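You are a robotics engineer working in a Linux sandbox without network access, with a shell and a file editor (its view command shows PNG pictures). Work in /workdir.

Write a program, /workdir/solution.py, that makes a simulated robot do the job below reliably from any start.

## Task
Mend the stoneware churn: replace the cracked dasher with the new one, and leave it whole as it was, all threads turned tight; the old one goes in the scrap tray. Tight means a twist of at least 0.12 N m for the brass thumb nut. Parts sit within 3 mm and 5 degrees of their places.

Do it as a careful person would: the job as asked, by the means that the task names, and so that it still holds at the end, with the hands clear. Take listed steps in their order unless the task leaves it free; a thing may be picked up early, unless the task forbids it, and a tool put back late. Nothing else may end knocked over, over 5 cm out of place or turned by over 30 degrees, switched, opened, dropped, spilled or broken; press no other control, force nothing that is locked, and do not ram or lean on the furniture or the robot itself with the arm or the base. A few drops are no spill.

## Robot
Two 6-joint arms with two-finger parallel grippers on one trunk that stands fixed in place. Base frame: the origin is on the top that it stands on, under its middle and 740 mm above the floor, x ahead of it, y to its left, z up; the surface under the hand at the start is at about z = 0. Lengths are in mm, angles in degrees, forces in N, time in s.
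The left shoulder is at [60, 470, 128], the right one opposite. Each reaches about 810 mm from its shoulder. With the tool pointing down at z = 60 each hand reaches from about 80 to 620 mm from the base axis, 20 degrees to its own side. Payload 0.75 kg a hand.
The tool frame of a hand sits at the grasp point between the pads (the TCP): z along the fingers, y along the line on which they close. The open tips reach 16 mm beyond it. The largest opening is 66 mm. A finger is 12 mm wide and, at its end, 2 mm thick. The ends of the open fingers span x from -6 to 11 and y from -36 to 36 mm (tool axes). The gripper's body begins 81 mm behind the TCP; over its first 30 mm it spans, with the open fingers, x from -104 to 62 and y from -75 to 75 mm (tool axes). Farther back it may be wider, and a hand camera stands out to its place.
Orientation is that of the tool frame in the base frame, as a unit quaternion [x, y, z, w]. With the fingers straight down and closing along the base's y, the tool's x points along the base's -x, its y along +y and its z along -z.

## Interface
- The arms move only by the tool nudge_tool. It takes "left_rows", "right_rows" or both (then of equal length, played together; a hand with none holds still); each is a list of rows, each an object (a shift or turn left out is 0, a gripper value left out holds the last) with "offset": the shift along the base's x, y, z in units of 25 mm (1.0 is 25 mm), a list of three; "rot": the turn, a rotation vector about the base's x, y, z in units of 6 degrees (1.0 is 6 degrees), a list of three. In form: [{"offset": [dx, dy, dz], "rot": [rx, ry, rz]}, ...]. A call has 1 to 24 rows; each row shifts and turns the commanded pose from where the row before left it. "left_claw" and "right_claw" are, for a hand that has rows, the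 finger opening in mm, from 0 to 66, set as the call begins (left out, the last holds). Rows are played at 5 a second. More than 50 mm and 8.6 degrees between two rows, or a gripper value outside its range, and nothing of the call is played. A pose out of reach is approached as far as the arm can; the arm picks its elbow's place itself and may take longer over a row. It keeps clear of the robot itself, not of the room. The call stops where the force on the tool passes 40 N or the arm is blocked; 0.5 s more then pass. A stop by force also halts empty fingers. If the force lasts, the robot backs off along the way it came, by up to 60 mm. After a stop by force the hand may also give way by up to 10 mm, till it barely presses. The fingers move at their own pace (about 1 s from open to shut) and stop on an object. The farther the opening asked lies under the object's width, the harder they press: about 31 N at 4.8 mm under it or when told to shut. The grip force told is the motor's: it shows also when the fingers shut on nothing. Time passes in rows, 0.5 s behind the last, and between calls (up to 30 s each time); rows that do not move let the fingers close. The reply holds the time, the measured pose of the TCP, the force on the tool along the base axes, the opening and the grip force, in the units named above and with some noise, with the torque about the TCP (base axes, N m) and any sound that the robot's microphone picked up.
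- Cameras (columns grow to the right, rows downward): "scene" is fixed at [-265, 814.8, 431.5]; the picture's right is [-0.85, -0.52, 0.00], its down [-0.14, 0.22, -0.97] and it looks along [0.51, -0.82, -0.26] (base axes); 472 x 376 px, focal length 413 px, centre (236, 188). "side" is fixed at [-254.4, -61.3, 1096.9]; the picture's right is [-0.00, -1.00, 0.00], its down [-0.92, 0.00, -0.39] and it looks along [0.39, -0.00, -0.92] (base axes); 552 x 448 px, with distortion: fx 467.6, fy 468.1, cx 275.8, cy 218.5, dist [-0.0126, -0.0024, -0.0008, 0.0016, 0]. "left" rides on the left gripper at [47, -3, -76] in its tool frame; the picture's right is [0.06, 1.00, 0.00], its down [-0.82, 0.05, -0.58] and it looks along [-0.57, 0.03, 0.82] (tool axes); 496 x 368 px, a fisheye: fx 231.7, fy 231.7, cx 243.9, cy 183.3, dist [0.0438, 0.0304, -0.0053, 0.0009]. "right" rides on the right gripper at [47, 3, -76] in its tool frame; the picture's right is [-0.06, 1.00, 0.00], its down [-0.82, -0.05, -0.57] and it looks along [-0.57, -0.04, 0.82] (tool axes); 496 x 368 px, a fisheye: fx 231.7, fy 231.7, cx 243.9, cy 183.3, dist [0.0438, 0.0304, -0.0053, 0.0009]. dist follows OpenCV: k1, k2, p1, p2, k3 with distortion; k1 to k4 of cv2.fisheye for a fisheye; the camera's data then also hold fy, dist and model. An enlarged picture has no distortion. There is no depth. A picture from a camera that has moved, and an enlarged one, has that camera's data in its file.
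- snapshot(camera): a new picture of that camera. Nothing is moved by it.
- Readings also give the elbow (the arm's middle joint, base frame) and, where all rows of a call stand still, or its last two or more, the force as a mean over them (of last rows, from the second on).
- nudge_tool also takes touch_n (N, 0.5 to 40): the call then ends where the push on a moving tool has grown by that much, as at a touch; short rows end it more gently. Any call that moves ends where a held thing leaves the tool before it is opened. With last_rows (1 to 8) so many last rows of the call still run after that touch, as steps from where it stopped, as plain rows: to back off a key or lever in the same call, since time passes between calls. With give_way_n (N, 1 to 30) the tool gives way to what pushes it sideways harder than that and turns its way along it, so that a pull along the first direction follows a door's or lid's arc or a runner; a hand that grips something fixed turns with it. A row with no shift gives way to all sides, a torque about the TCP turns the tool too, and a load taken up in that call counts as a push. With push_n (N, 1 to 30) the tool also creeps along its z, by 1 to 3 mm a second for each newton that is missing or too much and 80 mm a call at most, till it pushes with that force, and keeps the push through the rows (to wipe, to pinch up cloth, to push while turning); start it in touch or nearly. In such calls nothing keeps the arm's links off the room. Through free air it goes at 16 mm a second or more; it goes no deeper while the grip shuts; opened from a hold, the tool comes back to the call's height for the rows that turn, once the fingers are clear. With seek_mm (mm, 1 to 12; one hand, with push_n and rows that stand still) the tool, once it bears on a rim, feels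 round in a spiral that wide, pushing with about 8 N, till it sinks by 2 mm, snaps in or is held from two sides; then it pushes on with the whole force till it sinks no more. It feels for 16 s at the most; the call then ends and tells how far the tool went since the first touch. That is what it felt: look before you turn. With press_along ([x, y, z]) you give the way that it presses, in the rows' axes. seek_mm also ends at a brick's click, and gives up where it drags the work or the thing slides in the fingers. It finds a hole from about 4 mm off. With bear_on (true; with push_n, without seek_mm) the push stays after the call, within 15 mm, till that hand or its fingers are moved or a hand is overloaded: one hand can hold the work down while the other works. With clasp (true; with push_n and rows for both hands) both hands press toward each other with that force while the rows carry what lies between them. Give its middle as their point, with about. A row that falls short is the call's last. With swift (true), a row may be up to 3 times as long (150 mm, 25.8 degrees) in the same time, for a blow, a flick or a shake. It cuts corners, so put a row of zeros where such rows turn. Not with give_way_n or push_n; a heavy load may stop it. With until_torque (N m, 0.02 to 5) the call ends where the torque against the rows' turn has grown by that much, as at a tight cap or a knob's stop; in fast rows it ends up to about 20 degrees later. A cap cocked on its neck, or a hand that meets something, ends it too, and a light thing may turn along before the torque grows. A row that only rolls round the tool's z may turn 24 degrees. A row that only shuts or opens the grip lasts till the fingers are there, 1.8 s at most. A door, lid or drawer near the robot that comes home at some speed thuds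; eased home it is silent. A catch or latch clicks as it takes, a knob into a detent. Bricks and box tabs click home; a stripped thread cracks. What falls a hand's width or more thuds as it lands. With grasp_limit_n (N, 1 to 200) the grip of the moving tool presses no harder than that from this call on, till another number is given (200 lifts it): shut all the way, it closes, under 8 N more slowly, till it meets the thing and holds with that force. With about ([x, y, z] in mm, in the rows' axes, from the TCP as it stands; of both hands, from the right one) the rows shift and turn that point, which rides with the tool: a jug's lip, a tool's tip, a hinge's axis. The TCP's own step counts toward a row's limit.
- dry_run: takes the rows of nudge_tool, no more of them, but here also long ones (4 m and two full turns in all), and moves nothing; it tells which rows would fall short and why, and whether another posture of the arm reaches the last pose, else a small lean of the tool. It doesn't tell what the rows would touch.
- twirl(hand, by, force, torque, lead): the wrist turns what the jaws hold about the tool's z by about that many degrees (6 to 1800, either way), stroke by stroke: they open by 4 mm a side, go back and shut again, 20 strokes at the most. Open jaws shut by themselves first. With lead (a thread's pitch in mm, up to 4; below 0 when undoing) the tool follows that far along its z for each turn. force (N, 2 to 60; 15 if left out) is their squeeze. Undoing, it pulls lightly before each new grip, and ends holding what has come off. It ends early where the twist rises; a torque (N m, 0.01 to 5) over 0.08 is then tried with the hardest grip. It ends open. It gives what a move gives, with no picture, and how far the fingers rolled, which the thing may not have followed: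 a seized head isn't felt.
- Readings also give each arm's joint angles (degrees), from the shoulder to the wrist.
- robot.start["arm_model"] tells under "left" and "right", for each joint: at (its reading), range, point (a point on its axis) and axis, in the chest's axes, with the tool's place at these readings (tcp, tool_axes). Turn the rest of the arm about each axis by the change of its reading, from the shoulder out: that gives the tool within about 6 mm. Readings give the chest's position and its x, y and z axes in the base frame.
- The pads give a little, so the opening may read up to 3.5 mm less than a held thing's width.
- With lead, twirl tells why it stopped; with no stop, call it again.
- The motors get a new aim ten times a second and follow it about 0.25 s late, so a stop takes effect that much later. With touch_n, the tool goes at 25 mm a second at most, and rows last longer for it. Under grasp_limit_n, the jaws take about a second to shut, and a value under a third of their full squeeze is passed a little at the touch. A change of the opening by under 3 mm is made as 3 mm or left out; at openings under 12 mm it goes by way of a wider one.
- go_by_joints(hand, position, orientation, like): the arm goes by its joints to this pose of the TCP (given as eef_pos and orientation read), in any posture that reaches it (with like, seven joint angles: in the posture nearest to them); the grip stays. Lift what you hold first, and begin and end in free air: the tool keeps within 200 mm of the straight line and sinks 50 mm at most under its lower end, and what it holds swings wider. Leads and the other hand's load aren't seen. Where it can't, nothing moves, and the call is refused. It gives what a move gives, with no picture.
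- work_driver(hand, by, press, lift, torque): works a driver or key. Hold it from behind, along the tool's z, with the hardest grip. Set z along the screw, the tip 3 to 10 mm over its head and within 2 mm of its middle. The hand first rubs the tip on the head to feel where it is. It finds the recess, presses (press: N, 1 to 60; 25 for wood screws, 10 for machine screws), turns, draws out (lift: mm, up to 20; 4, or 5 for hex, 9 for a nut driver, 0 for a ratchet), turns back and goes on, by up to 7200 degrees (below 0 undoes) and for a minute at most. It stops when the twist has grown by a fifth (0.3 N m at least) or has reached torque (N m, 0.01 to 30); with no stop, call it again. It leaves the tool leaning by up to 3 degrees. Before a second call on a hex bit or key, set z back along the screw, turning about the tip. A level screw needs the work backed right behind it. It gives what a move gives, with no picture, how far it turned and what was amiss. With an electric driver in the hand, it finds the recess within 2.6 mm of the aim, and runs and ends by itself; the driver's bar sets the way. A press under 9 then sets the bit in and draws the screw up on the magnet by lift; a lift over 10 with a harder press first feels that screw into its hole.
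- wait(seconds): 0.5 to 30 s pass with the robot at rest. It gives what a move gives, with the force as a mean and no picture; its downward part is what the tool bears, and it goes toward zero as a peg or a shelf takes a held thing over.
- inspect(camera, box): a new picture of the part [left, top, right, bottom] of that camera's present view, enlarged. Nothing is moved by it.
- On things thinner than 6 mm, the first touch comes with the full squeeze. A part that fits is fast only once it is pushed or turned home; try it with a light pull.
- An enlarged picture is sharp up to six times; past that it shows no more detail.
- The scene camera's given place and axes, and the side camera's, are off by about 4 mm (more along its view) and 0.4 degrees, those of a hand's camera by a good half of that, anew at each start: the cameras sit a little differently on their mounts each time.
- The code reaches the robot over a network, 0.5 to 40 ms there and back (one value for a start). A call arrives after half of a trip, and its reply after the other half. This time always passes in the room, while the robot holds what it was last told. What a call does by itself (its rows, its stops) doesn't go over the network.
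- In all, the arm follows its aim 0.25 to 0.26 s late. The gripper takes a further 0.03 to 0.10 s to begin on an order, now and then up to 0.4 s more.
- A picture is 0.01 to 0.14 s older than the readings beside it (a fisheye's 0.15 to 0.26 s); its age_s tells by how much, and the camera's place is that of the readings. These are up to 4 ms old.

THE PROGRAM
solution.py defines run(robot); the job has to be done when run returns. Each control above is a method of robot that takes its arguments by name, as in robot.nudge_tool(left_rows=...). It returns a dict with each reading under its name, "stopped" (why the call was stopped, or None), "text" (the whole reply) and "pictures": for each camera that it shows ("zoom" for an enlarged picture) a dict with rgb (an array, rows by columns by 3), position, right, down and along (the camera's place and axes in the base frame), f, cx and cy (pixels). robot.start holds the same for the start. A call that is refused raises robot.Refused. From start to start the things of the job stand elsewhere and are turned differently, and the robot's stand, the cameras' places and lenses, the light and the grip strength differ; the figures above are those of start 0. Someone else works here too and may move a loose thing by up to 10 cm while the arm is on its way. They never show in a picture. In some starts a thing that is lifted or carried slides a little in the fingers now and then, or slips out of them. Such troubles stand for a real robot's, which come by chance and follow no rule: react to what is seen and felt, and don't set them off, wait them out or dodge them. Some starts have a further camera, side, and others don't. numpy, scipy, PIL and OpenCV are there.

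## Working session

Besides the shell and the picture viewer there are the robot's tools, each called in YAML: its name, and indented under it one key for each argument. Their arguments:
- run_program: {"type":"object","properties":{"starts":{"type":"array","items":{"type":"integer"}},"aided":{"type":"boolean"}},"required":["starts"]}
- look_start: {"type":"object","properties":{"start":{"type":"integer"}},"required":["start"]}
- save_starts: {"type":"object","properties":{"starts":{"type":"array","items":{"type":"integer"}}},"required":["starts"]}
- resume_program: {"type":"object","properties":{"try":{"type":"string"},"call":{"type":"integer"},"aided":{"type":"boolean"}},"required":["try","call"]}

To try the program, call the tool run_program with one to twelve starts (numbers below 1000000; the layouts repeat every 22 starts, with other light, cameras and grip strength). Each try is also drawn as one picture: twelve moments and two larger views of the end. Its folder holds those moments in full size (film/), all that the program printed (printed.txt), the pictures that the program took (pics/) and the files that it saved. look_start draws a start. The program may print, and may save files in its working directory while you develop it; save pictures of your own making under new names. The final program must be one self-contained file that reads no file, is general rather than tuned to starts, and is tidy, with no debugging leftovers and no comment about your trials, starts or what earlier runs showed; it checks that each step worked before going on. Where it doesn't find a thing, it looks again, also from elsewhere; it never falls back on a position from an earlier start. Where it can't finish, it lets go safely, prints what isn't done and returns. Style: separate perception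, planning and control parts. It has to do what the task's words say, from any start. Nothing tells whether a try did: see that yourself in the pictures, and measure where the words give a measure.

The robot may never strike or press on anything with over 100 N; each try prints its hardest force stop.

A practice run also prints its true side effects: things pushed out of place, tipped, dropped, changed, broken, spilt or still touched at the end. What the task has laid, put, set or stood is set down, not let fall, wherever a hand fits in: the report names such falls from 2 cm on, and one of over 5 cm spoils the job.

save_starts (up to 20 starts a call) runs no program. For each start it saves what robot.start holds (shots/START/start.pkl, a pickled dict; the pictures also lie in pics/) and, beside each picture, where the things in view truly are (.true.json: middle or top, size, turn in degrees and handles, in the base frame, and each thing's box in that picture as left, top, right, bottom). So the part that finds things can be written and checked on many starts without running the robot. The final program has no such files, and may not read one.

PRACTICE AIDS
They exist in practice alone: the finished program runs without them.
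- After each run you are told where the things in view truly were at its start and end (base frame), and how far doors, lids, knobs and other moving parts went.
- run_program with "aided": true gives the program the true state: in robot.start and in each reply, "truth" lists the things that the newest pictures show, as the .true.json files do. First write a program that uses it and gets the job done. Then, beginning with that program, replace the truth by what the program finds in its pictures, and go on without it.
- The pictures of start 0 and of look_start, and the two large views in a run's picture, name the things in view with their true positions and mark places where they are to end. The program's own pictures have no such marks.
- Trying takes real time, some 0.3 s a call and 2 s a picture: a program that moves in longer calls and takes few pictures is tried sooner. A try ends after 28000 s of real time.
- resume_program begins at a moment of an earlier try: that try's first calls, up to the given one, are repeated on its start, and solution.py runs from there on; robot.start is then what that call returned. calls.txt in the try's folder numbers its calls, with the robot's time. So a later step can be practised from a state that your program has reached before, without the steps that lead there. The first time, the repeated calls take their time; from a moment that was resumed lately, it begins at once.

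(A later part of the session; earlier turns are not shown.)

```bash
cd /workdir && cat tools/l.py && cat dev/dbg.py && ls runs/071_start66 && grep -n "Setback\|>>\|TROUBLE" runs/071_start66/log.txt | head -80
```

```text
#!/usr/bin/env python
# l.py RUN from to [filter-regex] : compact log view
import sys,re,glob
run=glob.glob('/workdir/runs/'+sys.argv[1]+'*')[0];a=int(sys.argv[2]) if sys.argv[2:] else 0;b=int(sys.argv[3]) if sys.argv[3:] else 9999;f=sys.argv[4] if sys.argv[4:] else '.'
for l in open(run+'/log.txt'):
    m=re.match(r' *(\d+) ',l)
    if not m or not a<=int(m[1])<=b or not re.search(f,l):continue
    l=re.sub(r' +',' ',l.strip()).replace('[ ','[').replace(' ]',']').replace('-0. ','0 ').replace('. ',' ').replace('.]',']').replace(' True','').replace('.0,',',').replace('.0]',']')
    if not sys.argv[5:]:l=re.sub(r'TRUE.*','',l)
    print(l[:230])
# ---- development logging ----
import pickle,traceback,functools,sys,time
WALL=open('wall.txt','w')
np.set_printoptions(precision=1,suppress=True,linewidth=250)
LOG=open('log.txt','w');DEPTH=[0];TRUTH={}
TN={'churn':'stoneware churn','tray':'scrap tray','new dasher':'new dasher','old dasher':'cracked dasher','lid':'wooden churn lid','crank':'red churn crank','nut':'brass thumb nut','leaflet':'leaflet'}
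def log(*a): print(TAPE.n,'%.1f %.1f'%(time.time()%1e5,time.process_time()),a[0],file=WALL,flush=True);print('%4d'%TAPE.n,' '*DEPTH[0],*a,file=LOG,flush=True)
def fm(x):
    if isinstance(x,np.ndarray) and x.shape==(4,4):return '<%s|%.0f t%.1f>'%(x[:3,3],yaw_of(x),min(tilt_of(x),180-tilt_of(x)))
    if isinstance(x,Arm):return x.hand
    if callable(x):return getattr(x,'__name__','step')
    if isinstance(x,Sight):return 'sight'
    if isinstance(x,(list,tuple)):return '('+','.join(fm(y) for y in x[:4])+')'
    if isinstance(x,float):return '%.2f'%x
    return str(x)
def tru(name):
    t=TRUTH.get(TN.get(name))
    return '' if not t else 'TRUE(%d) %s z%s yaw %s tilt %s'%(t['n'],t['centre'][:2],t['foot_top_z'],t['yaw'],t['tilt'])
def traced(cls,name):
    f=getattr(cls,name)
    @functools.wraps(f)
    def g(s,*a,**k):
        log('>',name,*[fm(x) for x in a]);DEPTH[0]+=1
        try:r=f(s,*a,**k)
        except Exception as e:
            DEPTH[0]-=1;log('!',name,repr(e));raise
        DEPTH[0]-=1
        if r is not None:log('<',name,fm(r))
        return r
    setattr(cls,name,g)
for n in list(vars(Job)):
    if not n.startswith('_') and callable(vars(Job)[n]) and not isinstance(vars(Job)[n],staticmethod) and n not in('use','churn_arm','spot','check','gauge','gauge_held','seat_pose','over_nut','arrived','rest','placing','target','feel','turn_nut'):traced(Job,n)
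_note=Arm.note
def note(s,reply):
    _note(s,reply)
    for t in reply.get('truth') or []:
        if 'centre' in t:TRUTH[t['name']]={**t,'n':TAPE.n}
Arm.note=note
_play=Arm.play
def play(s,rows,claw=None,**o):
    r=_play(s,rows,claw,**o);fr=sys._getframe(1);chain=[]
    while fr and len(chain)<3:
        if fr.f_code.co_name not in('follow','move','g'):chain.append(fr.f_code.co_name)
        fr=fr.f_back
    MSG[:]=['.',s.hand[0],chain[0],fm(s.pose),'F',np.round(s.force).astype(int),'Tz %.2f'%s.torque[2],'op %.1f'%s.opening,s.reply['stopped'] or '']
    if chain[0]!='step' or not r:log(*MSG)
    return r
MSG=[]
Arm.play=play
_step=Stroke.step
def step(st,goal,length,lean=.7):
    _step(st,goal,length,lean);log('.',MSG[1],'s%.1f'%length,MSG[3],MSG[5],'gap %.1f %s lag %.1f push %.0f'%(st.gap(goal),(st.miss(goal)-st.shift)[:2],st.lag,st.push),'aim %s'%-st.shift[:2] if st.shift.any() else '')
Stroke.step=step
def draw(view,items,blockers=(),sc=2):
    im=cv2.resize(view.rgb,None,fx=sc,fy=sc,interpolation=cv2.INTER_CUBIC)
    for shape,T in items:
        P,tg,w,_=view.visible(shape,T,blockers)
        if not len(P):continue
        uv,n=view.project(T,P,tg);off,st=view.edges_near(uv,n,2)
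        for q,o,s in zip(uv,off,st):
            cv2.circle(im,tuple(np.round(((q+.5)*sc-.5)*8).astype(int)),12,(0,255,255) if abs(o)<1 and s>5 else (255,0,255),-1,cv2.LINE_AA,3)
    return im
FITS=[]
_fit=View.fit
def fit(s,*a,**k):
    r=_fit(s,*a,**k);FITS.append(r);return r
View.fit=fit
def watched(name):
    f=getattr(Scene,name)
    def g(s,sight,thing,*a):
        del FITS[:];old=s.pose(thing) if thing in s.names() else None
        r=f(s,sight,thing,*a);b=FITS[-1] if name=='observe' else max(FITS,key=lambda x:x.match,default=Fit(0,0,0,0))
        known=thing in s.names()
        log('#',name,thing,r,'m %.2f s %.2f'%(b.match,b.seen),fm(s.pose(thing)) if known else '','d %s'%log6(inv(old)@s.pose(thing)) if old is not None and known else '','off '+fm(s.riding[thing][1]) if name=='measure' else '',tru(thing))
        if known and os.environ.get('DRAW'):
            im=draw(sight.view,[(s.shape(thing),s.relative(sight,thing))],s.blockers(sight,thing));cv2.putText(im,'%d %s %s %.2f'%(TAPE.n,name,thing,b.match),(5,28),0,1,(255,255,0),2)
            cv2.imwrite('f%04d_%s_%s.jpg'%(TAPE.n,name,thing.replace(' ','')),im[:,:,::-1])
        return r
    setattr(Scene,name,g)
for n in('observe','measure','find','find_on_churn','find_fallen'):watched(n)
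_run0=run
def run(robot):
    try:_run0(robot)
    except Exception:
        log(traceback.format_exc());print(traceback.format_exc().strip().split('\n')[-1][-200:])
calls.txt
film
film.png
log.txt
pics
printed.txt
solution.py
tape.pkl
wall.txt
```

View /workdir/runs/071_start66/film.png

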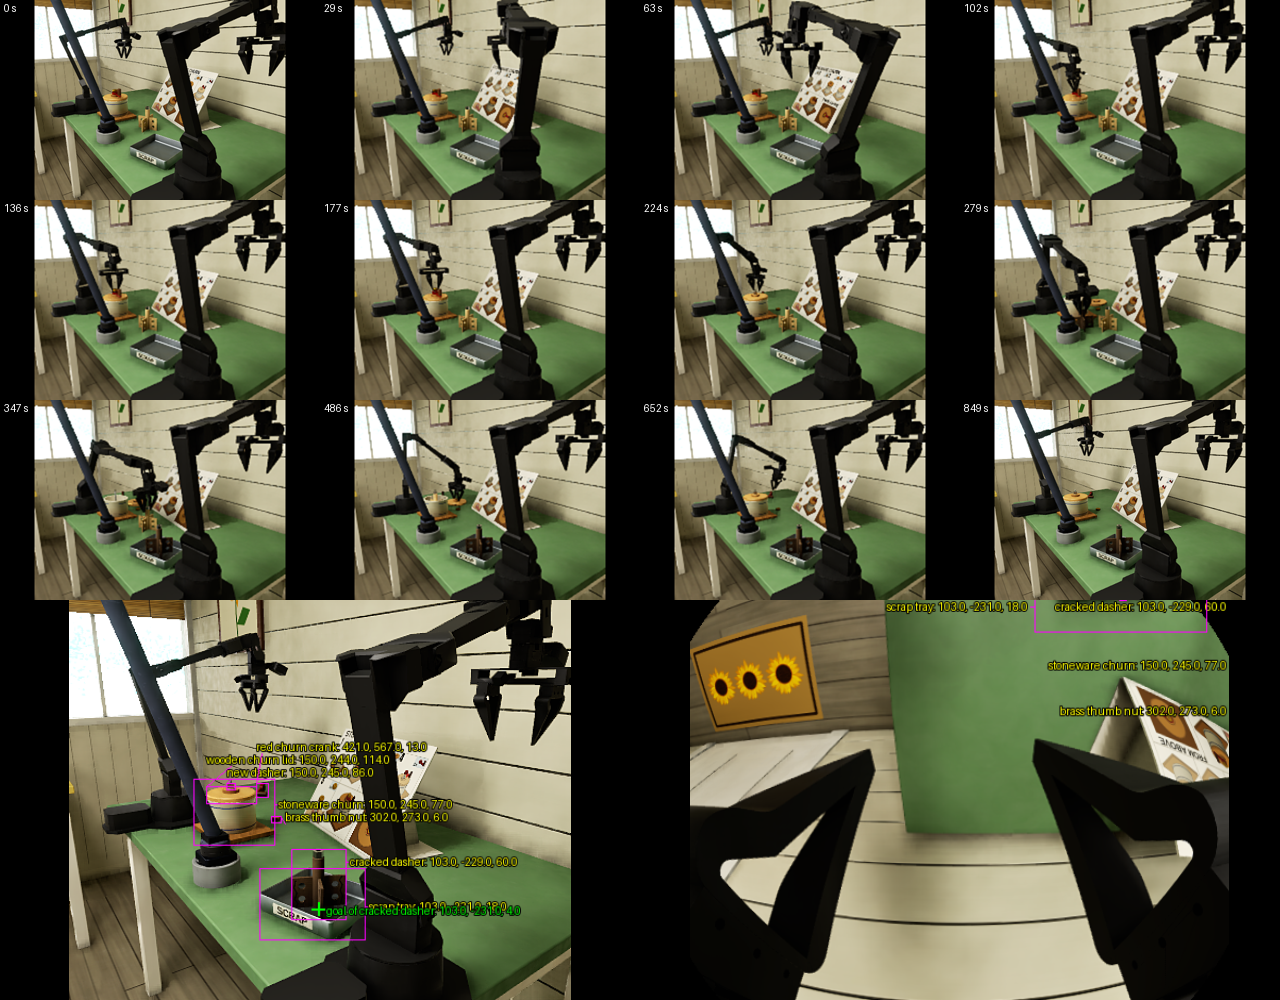

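```bash
cd /workdir && python tools/l.py 071_start66 0 9999 '(attempt|! |crank)' | cut -c1-200 | head -150
```

```text
0 > attempt survey None
31 < attempt
31 > attempt get_to_know_churn None
34 # measure crank m 0.76 s 0.56 <[142.1 241.4 128.6]|-91 t0.9> d [0.1 0.6 -0.4 0.5 0.7 -0.6] off <[0.1 0.6 128.6]|-1 t0.9>
36 # measure crank m 0.82 s 0.81 <[142.4 240.8 128.5]|-91 t2.4> d [0.1 -0.2 -0.1 -0.9 1.6 0.3] off <[0.2 0.4 128.5]|-0 t2.4>
38 # measure crank m 0.82 s 0.59 <[142.7 240.9 128.7]|-90 t2.5> d [0.2 -0.5 0.2 0.8 0 0.6] off <[0.4 -0.1 128.7]|0 t2.5>
38 < attempt
38 > attempt undo_nut nut
89 < attempt
89 > attempt step nut
99 < attempt
99 > attempt find_crank crank
99 > find_crank
101 # measure crank m 0.86 s 0.98 <[145.6 244.3 128.6]|-88 t4.5> d [0.2 -0.1 -0.1 0.5 2 -0.1] off <[0.6 -0.2 128.6]|0 t4.5>
101 < attempt
101 > attempt step crank
101 > bring crank table
101 > take_hold left crank <[145.6 241.7 148.5]|92 t0.0>
104 # measure crank m 0.89 s 1.00 <[145.6 244.7 129.8]|-88 t5.5> d [-0.5 0 1.2 -0.4 1.1 -0] off <[0.2 -0.1 129.8]|0 t5.5>
109 > lift left crank
116 # measure crank m 0.83 s 0.84 <[147.8 244.7 178]|-88 t5.9> d [0.1 0.8 0 0.1 0 0.1] off <[2 0.4 19.4]|-180 t5.0>
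116 > set_down left crank <[320 590 0]|25 t0.0> None
118 # measure crank m 0.88 s 0.84 <[319.7 591 48.9]|25 t0.5> d [0 0 -0.1 0.1 0.2 0.1] off <[1.9 0.4 19.4]|-180 t5.2>
122 > let_go left crank
125 # observe crank m 0.92 s 1.00 <[320.6 590.6 0]|25 t0.0> d [0.6 0.1 0 0 0 0.1]
125 < attempt
125 > attempt step lid
149 < attempt
149 > attempt step old dasher
209 < attempt
209 > attempt step new dasher
216 ! take_hold Trouble("the new dasher doesn't show where it was")
216 ! bring Trouble("the new dasher doesn't show where it was")
292 < attempt
292 > attempt step lid
335 < attempt
335 > attempt turn_crank_home crank
335 > turn_crank_home
335 > bring crank churn
335 > take_hold left crank <[321.5 592.1 20]|-157 t0.0>
337 # observe crank m 0.97 s 1.00 <[319.4 591.1 0]|23 t0.0> d [-0.3 -0.1 0 0 0 -0.1]
341 # observe crank m 0.90 s 1.00 <[319.3 591.3 0]|23 t0.0> d [0 0.3 0 0 0 -0]
345 > lift left crank
352 # measure crank m 0.89 s 0.87 <[318.9 591.4 53.7]|22 t0.4> d [-0.1 0.3 0.8 -0.4 -0.1 -0.6] off <[2.7 0.3 18.9]|-180 t0.3>
352 > fit_on left crank
353 ! face Trouble('the hand was stopped on its way')
353 ! regard Trouble('the hand was stopped on its way')
353 ! fit_on Trouble('the hand was stopped on its way')
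353 ! bring Trouble('the hand was stopped on its way')
353 ! turn_crank_home Trouble('the hand was stopped on its way')
353 > recover crank
358 > locate crank
358 > hunt crank <[332.3 460.7 120]|-7 t0.3>
362 > make_out crank <[400.7 590 6.7]|0 t0.0>
362 > face left crank <[425 590 114.8]|-82 t0.0> 66
364 > face left crank <[425 590 114.8]|118 t0.0> 66
367 > face left crank <[425 590 114.8]|-162 t0.0> 66
369 # observe crank m 0.69 s 1.00 <[422.9 597.2 18.6]|-138 t89.4> d [0.6 0.5 -0.3 -0.3 -0.5 -0.8]
369 # observe crank m 0.91 s 0.99 <[423.2 597.2 18.8]|-138 t89.1> d [-0.2 -0.2 0.2 0.3 0 0.5]
369 # observe crank m 0.88 s 1.00 <[423.3 597.3 19]|-138 t89.2> d [-0.2 -0.1 0 -0.1 0.1 0.1]
369 # find_fallen crank m 0.88 s 1.00 <[423.3 597.3 19]|-138 t89.2> d [22.5 7.3 12.3 -30 102.1 -97.5]
369 > turn_crank_home
369 > bring crank churn
369 > take_hold left crank <[401.4 538.8 21.5]|-48 t20.0>
371 # observe crank m 0.67 s 0.64 <[422.9 597.3 18.1]|-138 t89.3> d [0.4 0.8 -0.2 -0.1 0 0.1]
375 # observe crank False m 0.50 s 0.41 <[422.9 597.3 18.1]|-138 t89.3> d [0 0 0 0 0 0]
375 ! take_hold Trouble("the crank doesn't show where it was")
375 ! bring Trouble("the crank doesn't show where it was")
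375 ! turn_crank_home Trouble("the crank doesn't show where it was")
375 > recover crank
379 > locate crank
379 > hunt crank <[422.9 597.3 18.1]|-138 t89.3>
383 > make_out crank <[400.7 590 6.7]|0 t0.0>
383 > face left crank <[425 590 114.8]|-82 t0.0> 66
385 > face left crank <[425 590 114.8]|118 t0.0> 66
388 > face left crank <[425 590 114.8]|-162 t0.0> 66
390 # observe crank m 0.71 s 1.00 <[423.1 597.3 17.3]|-138 t89.4> d [0.7 0.6 -0.3 0 -0.8 -0.8]
390 # observe crank m 0.87 s 1.00 <[423.3 597.1 17.7]|-138 t89.4> d [-0.1 -0.4 0.2 0.1 0.3 0.9]
390 # observe crank m 0.85 s 1.00 <[423.5 597.3 17.9]|-138 t89.4> d [-0.3 -0.1 0 0 0.1 0.1]
390 # find_fallen crank m 0.85 s 1.00 <[423.5 597.3 17.9]|-138 t89.4> d [22.7 7.3 11.2 -30.3 102.3 -97.5]
390 > turn_crank_home
390 > bring crank churn
390 > take_hold left crank <[401.6 538.8 20.6]|-48 t20.0>
392 # observe crank m 0.59 s 0.64 <[423.4 597.4 18.4]|-138 t89.4> d [-0.1 -0.5 -0.2 0 0 0.3]
396 # observe crank False m 0.51 s 0.41 <[423.4 597.4 18.4]|-138 t89.4> d [0 0 0 0 0 0]
396 ! take_hold Trouble("the crank doesn't show where it was")
396 ! bring Trouble("the crank doesn't show where it was")
396 ! turn_crank_home Trouble("the crank doesn't show where it was")
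396 > recover crank
400 > locate crank
400 > hunt crank <[423.4 597.4 18.4]|-138 t89.4>
404 > make_out crank <[400.7 590 6.7]|0 t0.0>
404 > face left crank <[425 590 114.8]|-82 t0.0> 66
406 > face left crank <[425 590 114.8]|118 t0.0> 66
409 > face left crank <[425 590 114.8]|-162 t0.0> 66
411 # observe crank m 0.78 s 1.00 <[423.7 597.6 18.6]|-138 t89.5> d [0.2 -0.2 -0.3 -0.4 -0.9 -1]
411 # observe crank m 0.94 s 1.00 <[423.6 597.6 18.5]|-138 t89.5> d [0.1 0.1 0 0.1 0.2 0.9]
411 # observe crank m 0.87 s 1.00 <[423.8 597.6 18.5]|-138 t89.4> d [-0.1 -0.1 0.1 0.1 0.2 0.2]
411 # find_fallen crank m 0.87 s 1.00 <[423.8 597.6 18.5]|-138 t89.4> d [23 7.6 11.8 -30.3 102.4 -97.8]
411 > turn_crank_home
411 > bring crank churn
411 > take_hold left crank <[401.7 539.1 21.4]|-48 t20.0>
413 # observe crank False m 0.64 s 0.62 <[423.8 597.6 18.5]|-138 t89.4> d [0 0 0 0 0 0]
413 ! take_hold Trouble("the crank doesn't show where it was")
413 ! bring Trouble("the crank doesn't show where it was")
413 ! turn_crank_home Trouble("the crank doesn't show where it was")
413 > recover crank
417 > locate crank
417 > hunt crank <[423.8 597.6 18.5]|-138 t89.4>
421 > make_out crank <[400.7 590 6.7]|0 t0.0>
421 > face left crank <[425 590 114.8]|-82 t0.0> 66
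423 > face left crank <[425 590 114.8]|118 t0.0> 66
426 > face left crank <[425 590 114.8]|-162 t0.0> 66
428 # observe crank m 0.78 s 1.00 <[423.1 597.6 17.4]|-138 t89.2> d [0.8 1 -0.4 0.1 -0.9 -0.7]
428 # observe crank m 0.94 s 1.00 <[423.3 597.6 18]|-138 t89.4> d [-0.2 -0.6 0.2 -0.1 0.2 0.8]
428 # observe crank m 0.85 s 1.00 <[423.5 597.7 18.3]|-138 t89.4> d [-0.3 -0.3 0 0 0.2 0]
428 # find_fallen crank m 0.85 s 1.00 <[423.5 597.7 18.3]|-138 t89.4> d [22.7 7.7 11.6 -30.1 102.5 -97.5]
428 > turn_crank_home
428 > bring crank churn
428 > take_hold left crank <[401.4 539.3 20.9]|-48 t20.0>
430 # observe crank m 0.55 s 0.64 <[423.5 597.7 18.2]|-138 t89.4> d [0 0.1 0 0 0 0.2]
434 # observe crank False m 0.52 s 0.41 <[423.5 597.7 18.2]|-138 t89.4> d [0 0 0 0 0 0]
434 ! take_hold Trouble("the crank doesn't show where it was")
434 ! bring Trouble("the crank doesn't show where it was")
434 ! turn_crank_home Trouble("the crank doesn't show where it was")
434 > recover crank
438 > locate crank
438 > hunt crank <[423.5 597.7 18.2]|-138 t89.4>
442 > make_out crank <[400.7 590 6.7]|0 t0.0>
442 > face left crank <[425 590 114.8]|-82 t0.0> 66
444 > face left crank <[425 590 114.8]|118 t0.0> 66
447 > face left crank <[425 590 114.8]|-162 t0.0> 66
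449 # observe crank m 0.84 s 1.00 <[423 597.7 16.5]|-138 t89.6> d [0.9 1.6 -0.8 -0.4 -1.1 -1.4]
449 # observe crank m 0.92 s 1.00 <[423.4 597.4 17.6]|-138 t89.7> d [-0.2 -1 0.4 0 0.4 1.4]
449 # observe crank m 0.65 s 1.00 <[423.5 597.4 17.6]|-138 t89.7> d [-0.1 0 0.1 0 0.1 0]
449 # find_fallen crank m 0.81 s 1.00 <[423.5 597.4 17.6]|-138 t89.7> d [22.7 7.4 10.9 -30.7 102.7 -97.4]
449 > turn_crank_home
449 > bring crank churn
449 > take_hold left crank <[401.6 538.9 20.4]|-48 t20.0>
451 # observe crank m 0.57 s 0.62 <[423.5 597.5 17.9]|-138 t89.7> d [-0.1 -0.3 -0.1 0 0 0.3]
455 # observe crank False m 0.52 s 0.41 <[423.5 597.5 17.9]|-138 t89.7> d [0 0 0 0 0 0]
455 ! take_hold Trouble("the crank doesn't show where it was")
455 ! bring Trouble("the crank doesn't show where it was")
455 ! turn_crank_home Trouble("the crank doesn't show where it was")
455 < attempt False
455 > attempt finish
461 < attempt
```

```bash
cd /workdir && python tools/l.py 071_start66 350 380 | cut -c1-220; cat dev/ov.py dev/st.py dev/rec_states.py dev/tape.py; ls runs/071_start66/pics | sed -n 100,130p
```

```text
350  l s20.7 <[321.6 592.2 71.6]|-157 t0.1> [-2 -1 -8] gap 13.1 [0.1 0.3] lag 0.0 push -1
351  l pause <[321.6 592.2 72.6]|-157 t0.1> F [0 1 -6] Tz 0.03 op 33.5
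352 # measure crank m 0.89 s 0.87 <[318.9 591.4 53.7]|22 t0.4> d [-0.1 0.3 0.8 -0.4 -0.1 -0.6] off <[2.7 0.3 18.9]|-180 t0.3>
352 > fit_on left crank
352 > regard left churn <[146.2 240.4 195.8]|101 t0.3>
352 > face left churn <[146.2 240.4 195.8]|101 t0.3> None
353  l travel <[335.2 460.1 138.9]|173 t0.6> F [0 1 0] Tz -0.01 op 0.0 stopped in row 6 (left hand): the held thing left the tool; the commanded pose is now the measured one
353 ! face Trouble('the hand was stopped on its way')
353 ! regard Trouble('the hand was stopped on its way')
353 ! fit_on Trouble('the hand was stopped on its way')
353 ! bring Trouble('the hand was stopped on its way')
353 ! turn_crank_home Trouble('the hand was stopped on its way')
353 > recover crank
353 > withdraw left
355  l relax <[335.2 460.3 138.8]|173 t0.6> F [2 0 2] Tz 0.01 op 16.1
356  l s25.0 <[334.7 460.4 159.6]|173 t1.5> [0 0 -6] gap 49.2 [0.6 -0.2] lag 4.2 push -3
357  l s25.0 <[334.7 459.7 184.9]|173 t1.2> [0 0 -6] gap 23.9 [0.9 0.4] lag 0.0 push -3
358  l s14.3 <[334.8 460 199.2]|173 t1.2> [0 0 -6] gap 9.6 [1 0.1] lag 0.0 push -3
358 > locate crank
358 > hunt crank <[332.3 460.7 120]|-7 t0.3>
358 > look_at <[332.3 460.7 120]|-7 t0.3>
359  l travel <[283.3 375.2 308.9]|157 t0.4> F [0 0 -7] Tz -0.06 op 65.7
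361  l travel <[288.1 549.2 311.9]|-161 t0.3> F [-2 -1 -4] Tz 0.02 op 65.7
362 < look_at (sight,sight)
362 > make_out crank <[400.7 590 6.7]|0 t0.0>
362 > over left [425 590 114.8] 80
362 < over <[425 590 114.8]|-82 t0.0>
362 > face left crank <[425 590 114.8]|-82 t0.0> 66
363  l travel <[425 590 110.2]|-82 t0.4> F [-9 -3 0] Tz -0.01 op 65.7
364 # observe churn False m 0.00 s 0.00 <[146.5 243.1 -0.1]|-90 t0.1> d [0 0 0 0 0 0]
364 > over left [425 590 114.8] -80
364 < over <[425 590 114.8]|118 t0.0>
364 > face left crank <[425 590 114.8]|118 t0.0> 66
366  l travel <[426.6 589.5 111.1]|118 t0.2> F [1 0 0] Tz 0.04 op 65.7
367 # observe churn False m 0.00 s 0.00 <[146.5 243.1 -0.1]|-90 t0.1> d [0 0 0 0 0 0]
367 > over left [425 590 114.8] 0
367 < over <[425 590 114.8]|-162 t0.0>
367 > face left crank <[425 590 114.8]|-162 t0.0> 66
368  l travel <[423.6 589.3 111.9]|-162 t1.0> F [-4 -1 -6] Tz -0.01 op 65.7
369 # observe churn False m 0.00 s 0.00 <[146.5 243.1 -0.1]|-90 t0.1> d [0 0 0 0 0 0]
369 # observe crank m 0.69 s 1.00 <[422.9 597.2 18.6]|-138 t89.4> d [0.6 0.5 -0.3 -0.3 -0.5 -0.8]
369 # observe crank m 0.91 s 0.99 <[423.2 597.2 18.8]|-138 t89.1> d [-0.2 -0.2 0.2 0.3 0 0.5]
369 # observe crank m 0.88 s 1.00 <[423.3 597.3 19]|-138 t89.2> d [-0.2 -0.1 0 -0.1 0.1 0.1]
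369 # find_fallen crank m 0.88 s 1.00 <[423.3 597.3 19]|-138 t89.2> d [22.5 7.3 12.3 -30 102.1 -97.5]
369 < make_out
369 > turn_crank_home
369 > bring crank churn
369 > take_hold left crank <[401.4 538.8 21.5]|-48 t20.0>
370  l travel <[416.2 520.1 85.5]|-48 t20.3> F [-10 1 -2] Tz -0.12 op 49.6
371 # observe crank m 0.67 s 0.64 <[422.9 597.3 18.1]|-138 t89.3> d [0.4 0.8 -0.2 -0.1 0 0.1]
372  l s25.0 <[412 527.8 62.8]|-48 t20.5> [2 -1 4] gap 45.1 [-0.6 -0.5] lag 0.0 push -1
373  l s25.0 <[405.4 534.5 38.4]|-48 t20.5> [2 -1 4] gap 19.0 [0 -0.5] lag 0.0 push -1
374  l pause <[405.2 534.8 37.5]|-48 t20.5> F [3 0 4] Tz 0.08 op 49.6
375 # observe crank False m 0.50 s 0.41 <[422.9 597.3 18.1]|-138 t89.3> d [0 0 0 0 0 0]
375 ! take_hold Trouble("the crank doesn't show where it was")
375 ! bring Trouble("the crank doesn't show where it was")
375 ! turn_crank_home Trouble("the crank doesn't show where it was")
375 > recover crank
375 > withdraw left
376  l relax <[405 534.8 37.3]|-48 t20.4> F [0 -1 0] Tz -0.02 op 49.6
377  l s25.0 <[410.4 527.8 57.6]|-48 t20.8> [-1 0 -5] gap 48.0 [-0.1 1.3] lag 3.0 push -4
378  l s25.0 <[415.5 521.9 81.6]|-48 t20.9> [-2 0 -5] gap 22.7 [0.8 0.9] lag 0.0 push -3
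379  l s13.6 <[419.1 518.9 95.1]|-48 t20.9> [-1 1 -6] gap 8.5 [0.7 0.3] lag 0.0 push -3
379 > locate crank
379 > hunt crank <[422.9 597.3 18.1]|-138 t89.3>
379 > look_at <[422.9 597.3 18.1]|-138 t89.3>
380  l travel <[412.9 497.7 308.2]|-175 t0.3> F [-10 0 -9] Tz 0.03 op 65.7
# ov.py RUN:n,n... [names]: the picture of call n with all things as they were believed after it
import sys;from st import *
def over(run,n,sc=None,names=None,size=640,box=None,dots=True):
    sc=sc or after(run,n);s=sight(run,n,sc);v=s.view;h,w=v.rgb.shape[:2]
    x0,y0,x1,y1=box or (0,0,w,h);k=size/max(x1-x0,y1-y0);M=np.array([[1,0,-x0+.5],[0,1,-y0+.5]])*k-[[0,0,.5],[0,0,.5]]
    im=cv2.warpAffine(v.rgb,M,(size,int((y1-y0)*k)),flags=cv2.INTER_CUBIC);out=np.zeros((size,size,3),np.uint8);out[:im.shape[0]]=im[:size]
    for name in (names or [x for x in sc.names() if sc.carrier(x)!='churn']) if dots else []:
        T=sc.relative(s,name);P,tg,wt,_=v.visible(sc.shape(name),T,sc.blockers(s,name))
        if not len(P):continue
        uv,nn=v.project(T,P,tg);off,stg=v.edges_near(uv,nn,2)
        for q,o,g in zip(uv,off,stg):cv2.circle(out,tuple(np.round(M@[*q,1]*8).astype(int)),12,(0,255,255) if abs(o)<1 and g>5 else (255,0,255),-1,cv2.LINE_AA,3)
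    cv2.putText(out,f'{run[-2:]} {n}',(4,18),0,.6,(255,255,0),2);return out
if __name__=='__main__':
    ims=[over(a.split(':')[0],int(n)) for a in sys.argv[1:] for n in a.split(':')[1].split(',')]
    mont(ims,'/workdir/view/a.png',min(len(ims),2))
# state(run, n): the scene after call n of a run (replayed with its own code, cached), loaded into the present core; sight(run, n)
import os,subprocess,pickle,rp
from data import *
from ba2 import draw
from tape_lib import _unpack
def state(run,n):
    p=f'/tmp/state_{run}_{n}.pkl'
    if not os.path.exists(p):
        subprocess.run(['python','/workdir/dev/rp.py',run,str(n)],stdout=subprocess.DEVNULL);os.rename('/tmp/state.pkl',p)
    sc,pl=rp.restore(run,p);sc.riding.pop('stud',None);return sc,pl
_T={}
def sight(run,n,sc=None):
    t=_T.get(run) or _T.setdefault(run,read_tape(f'/workdir/runs/{run}/tape.pkl'));h=t[n][1]['camera']
    r=next(t[k][2] for k in range(n,-1,-1) if h+'_eef_pos' in t[k][2])
    s=Sight(h,frame(r[h+'_eef_pos'],Rotation.from_quat(r[h+'_orientation']).as_matrix()),r[h+'_opening'],View(list(_unpack(t[n][2])['pictures'].values())[0]))
    if sc:sc.readings[h]=s.reading
    return s
def fm(x):return '<%s|%.0f t%.1f>'%(x[:3,3],yaw_of(x),min(tilt_of(x),180-tilt_of(x)))
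_S={}
def tape(run):return _T.get(run) or _T.setdefault(run,read_tape(f'/workdir/runs/{run}/tape.pkl'))
def after(run,n):
    "the scene once call n has been digested"
    import core,copy
    S=_S.get(run) or _S.setdefault(run,pickle.load(open(f'/workdir/dev/states/{run}.pkl','rb')));d=copy.deepcopy(S[n])
    w=core.World(tape(run)[0][2]);vars(w).update(d['world']);sc=core.Scene(w);vars(sc).update(d['scene']);vars(sc).update(S['maps']);return sc
def truth(run,n):
    out={}
    for k in range(n+1):
        for t in tape(run)[k][2].get('truth') or []:out[t['name']]=t
    return out
# rec_states.py RUN: replays a run with its own code and keeps the state before every call -> states/RUN.pkl
import sys,os,types,pickle,copy,shutil
run=sys.argv[1];d=f'/tmp/rs_{run}';shutil.rmtree(d,ignore_errors=True);os.makedirs(d);os.chdir(d)
m=types.ModuleType('sol');sys.modules['sol']=m;g=m.__dict__
exec(compile(open(f'/workdir/runs/{run}/solution.py').read(),'solution.py','exec'),g)
jobs=[];init=g['Job'].__init__
def new(s,*a):init(s,*a);jobs.append(s)
g['Job'].__init__=new;S={};ga=g['Tape'].__getattr__
def get(s,name):
    if jobs:
        sc=jobs[0].scene
        S[s.n]=copy.deepcopy(dict(scene={k:v for k,v in vars(sc).items() if k not in('world','room','table')},world={k:v for k,v in vars(sc.world).items() if k!='links'}))
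    return ga(s,name)
g['Tape'].__getattr__=get
g['TAPE']=g['Tape'](None,run,None)
try:g['_run'](g['TAPE'])
except g['TapeEnd']:pass
sc=jobs[0].scene;S['maps']=dict(room=sc.room,table=sc.table)
pickle.dump(S,open(f'/workdir/dev/states/{run}.pkl','wb'))
# ---- record / replay ----
import os,pickle,json
def _pack(r):
    r=dict(r)
    if r.get('pictures'): r['pictures']={k:{**p,'rgb':cv2.imencode('.png',np.ascontiguousarray(p['rgb']))[1]} for k,p in r['pictures'].items()}
    return r
def _unpack(r):
    r=dict(r)
    if r.get('pictures'): r['pictures']={k:{**p,'rgb':cv2.imdecode(p['rgb'],1)} for k,p in r['pictures'].items()}
    return r
def read_tape(path):
    out=[]
    with open(path,'rb') as f:
        while True:
            try: out.append(pickle.load(f))
            except EOFError: return out
class TapeEnd(BaseException): pass
class Tape:
    def __init__(s,robot,src=None,upto=None):
        s.robot=robot;s.old=[];s.n=0
        s.Refused=getattr(robot,'Refused',KeyError)
        if robot is not None and os.path.exists('/workdir/dev/resume.txt') and robot.start.get('t',1)>0.5:
            src,upto=open('/workdir/dev/resume.txt').read().split();upto=int(upto)
        if src: s.old=read_tape(f'/workdir/runs/{src}/tape.pkl')[:None if upto is None else upto+1]
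        s.f=open('tape.pkl','wb') if robot is not None else None
        s.start=_unpack(s.old[0][2]) if s.old else robot.start
        s.save('start',{},s.start)
    def save(s,name,kw,r):
        if s.f: pickle.dump((name,kw,_pack(r)),s.f);s.f.flush()
    def __getattr__(s,name):
        def call(**kw):
            s.n+=1
            if s.n<len(s.old):
                assert s.old[s.n][0]==name,(s.n,name,s.old[s.n][0])
                r=_unpack(s.old[s.n][2])
            elif s.robot is None: raise TapeEnd()
            else:
                try:r=getattr(s.robot,name)(**kw)
                except s.Refused as e:
                    s.save(name,kw,{'refused':str(e)});log('REFUSED',name,str(e)[:200]);raise
            s.save(name,kw,r)
            if 'refused' in r:raise s.Refused(r['refused'])
            return r
        return call
_run=run
def run(robot):
    global TAPE
    TAPE=Tape(robot)
    _run(TAPE)
227_zoom.png
230_right.json
230_right.png
232_zoom.json
232_zoom.png
241_right.json
241_right.png
244_left.json
244_left.png
248_left.json
248_left.png
257_right.json
257_right.png
259_right.json
259_right.png
262_right.json
262_right.png
265_right.json
265_right.png
267_right.json
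267_right.png
272_left.json
272_left.png
276_left.json
276_left.png
287_left.json
287_left.png
290_left.json
290_left.png
292_left.json
292_left.png
```

```bash
cd /workdir/dev && export OMP_NUM_THREADS=1 OPENBLAS_NUM_THREADS=1 && time python rec_states.py 071_start66 && python ov.py 071_start66:369,371,375,392
```

```text
Setback: the new dasher doesn't show where it was.
Setback: the hand was stopped on its way.
Setback: the crank doesn't show where it was.
Setback: the crank doesn't show where it was.
Setback: the crank doesn't show where it was.
Setback: the crank doesn't show where it was.
Setback: the crank doesn't show where it was.
Not done: put the crank back as it was; put the nut on and tighten it; look the churn over.
real	4m39.224s
user	4m38.337s
sys	0m4.654s
```

View /workdir/view/a.png

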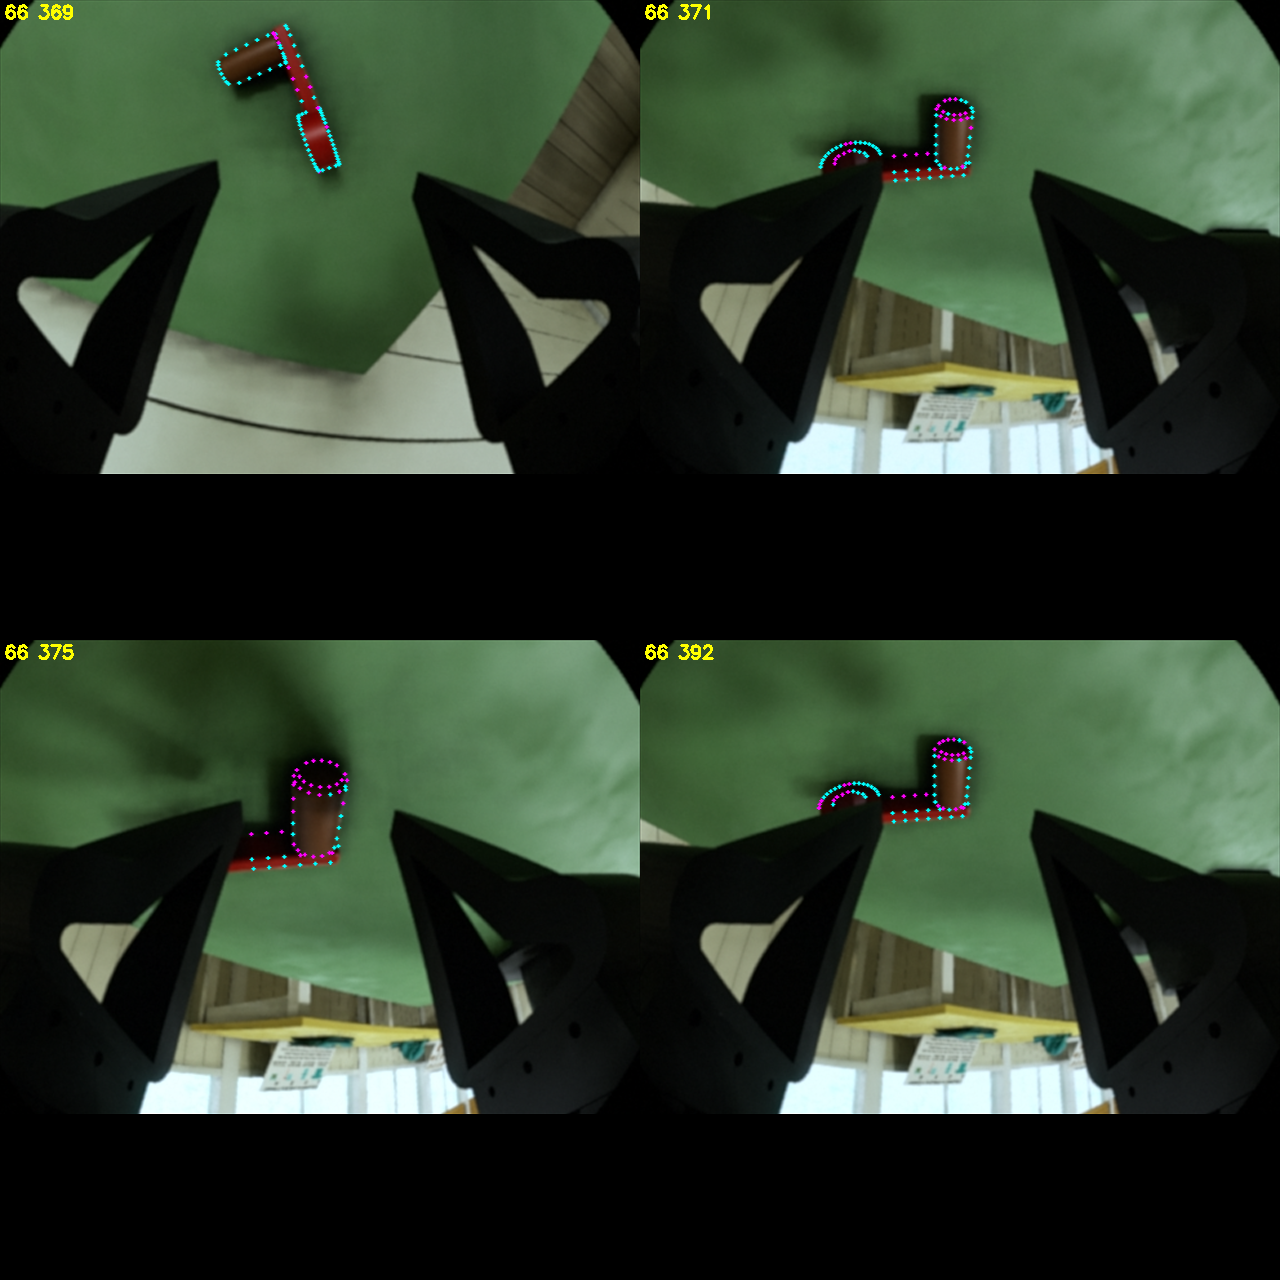

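```bash
cd /workdir && for s in 60 63 64 65 69 70; do echo == $s; grep -n -B1 '^ *[0-9]* *! ' runs/071_start$s/log.txt | grep -v '^--' | awk '{$1="";print}' | cut -c1-190 | grep -v '! \(bring\|turn_crank_home\|tighten_nut\|regard\)'; done
```

```text
== 60
 275 . l step <[397.6 528. 91.2]|-170 t1.5> F [2 1 1] Tz 0.03 op 0.0 stopped in row 1 (left hand): the held thing left the tool; the commanded pose is now the measured one
 275 ! lift Trouble('the hand was stopped')
== 63
 382 . r s3.0 <[ 195.2 -171.1 141.5]|-115 t0.8> [-3 1 12] gap 8.1 [-0.4 -0.8] lag 2.6 push 6 aim [-0.7 -0.2]
 382 ! fit_on Trouble("the lid didn't go down to its seat")
== 64
 244 . l step <[340.6 329.5 69.4]|174 t0.7> F [ 3 -2 3] Tz 0.02 op 0.0 stopped in row 1 (left hand): the held thing left the tool; the commanded pose is now the measured one
 244 ! lift Trouble('the hand was stopped')
== 65
 283 . l s3.0 <[204. 77.4 144.5]|112 t0.2> [-2 -3 11] gap 9.0 [0.2 1.4] lag 3.2 push 6 aim [ 0.3 -0. ]
 283 ! fit_on Trouble("the lid didn't go down to its seat")
 314 . l s3.0 <[204.8 76.6 145.4]|112 t2.0> [-1 -8 12] gap 10.2 [0.5 1. ] lag 2.4 push 5
 314 ! fit_on Trouble("the lid didn't go down to its seat")
 345 . l s3.0 <[206.1 75.5 143.8]|112 t4.6> [ 2 -4 9] gap 9.0 [-0.6 0.7] lag 3.2 push 4
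 345 ! fit_on Trouble("the lid didn't go down to its seat")
== 69
 252 . l travel <[323.6 226.5 134.3]|143 t1.1> F [ 2 -2 1] Tz -0.02 op 0.0 stopped in row 4 (left hand): the held thing left the tool; the commanded pose is now the measured one
 252 ! face Trouble('the hand was stopped on its way')
 252 ! fit_on Trouble('the hand was stopped on its way')
 302 . l s3.0 <[218.4 47.4 138.8]|132 t0.4> [ 2 -8 18] gap 9.2 [ 0.2 -0.1] lag 1.8 push 11
 302 ! fit_on Trouble("the lid didn't go down to its seat")
 529 . l s4.0 <[211.4 49.8 150. ]|43 t0.2> [ -5 13 -17] gap 35.6 [ 0.7 -2. ] lag 7.1 push 8
 529 ! lift Trouble("the crank doesn't come off")
 529 ! look_over Trouble("the crank doesn't come off")
== 70
 330 . r grip <[173.9 -15.1 151.9]|46 t0.9> F [1 4 1] Tz -0.01 op 29.4
 330 ! take_hold Trouble("the fingers don't hold the crank")
```

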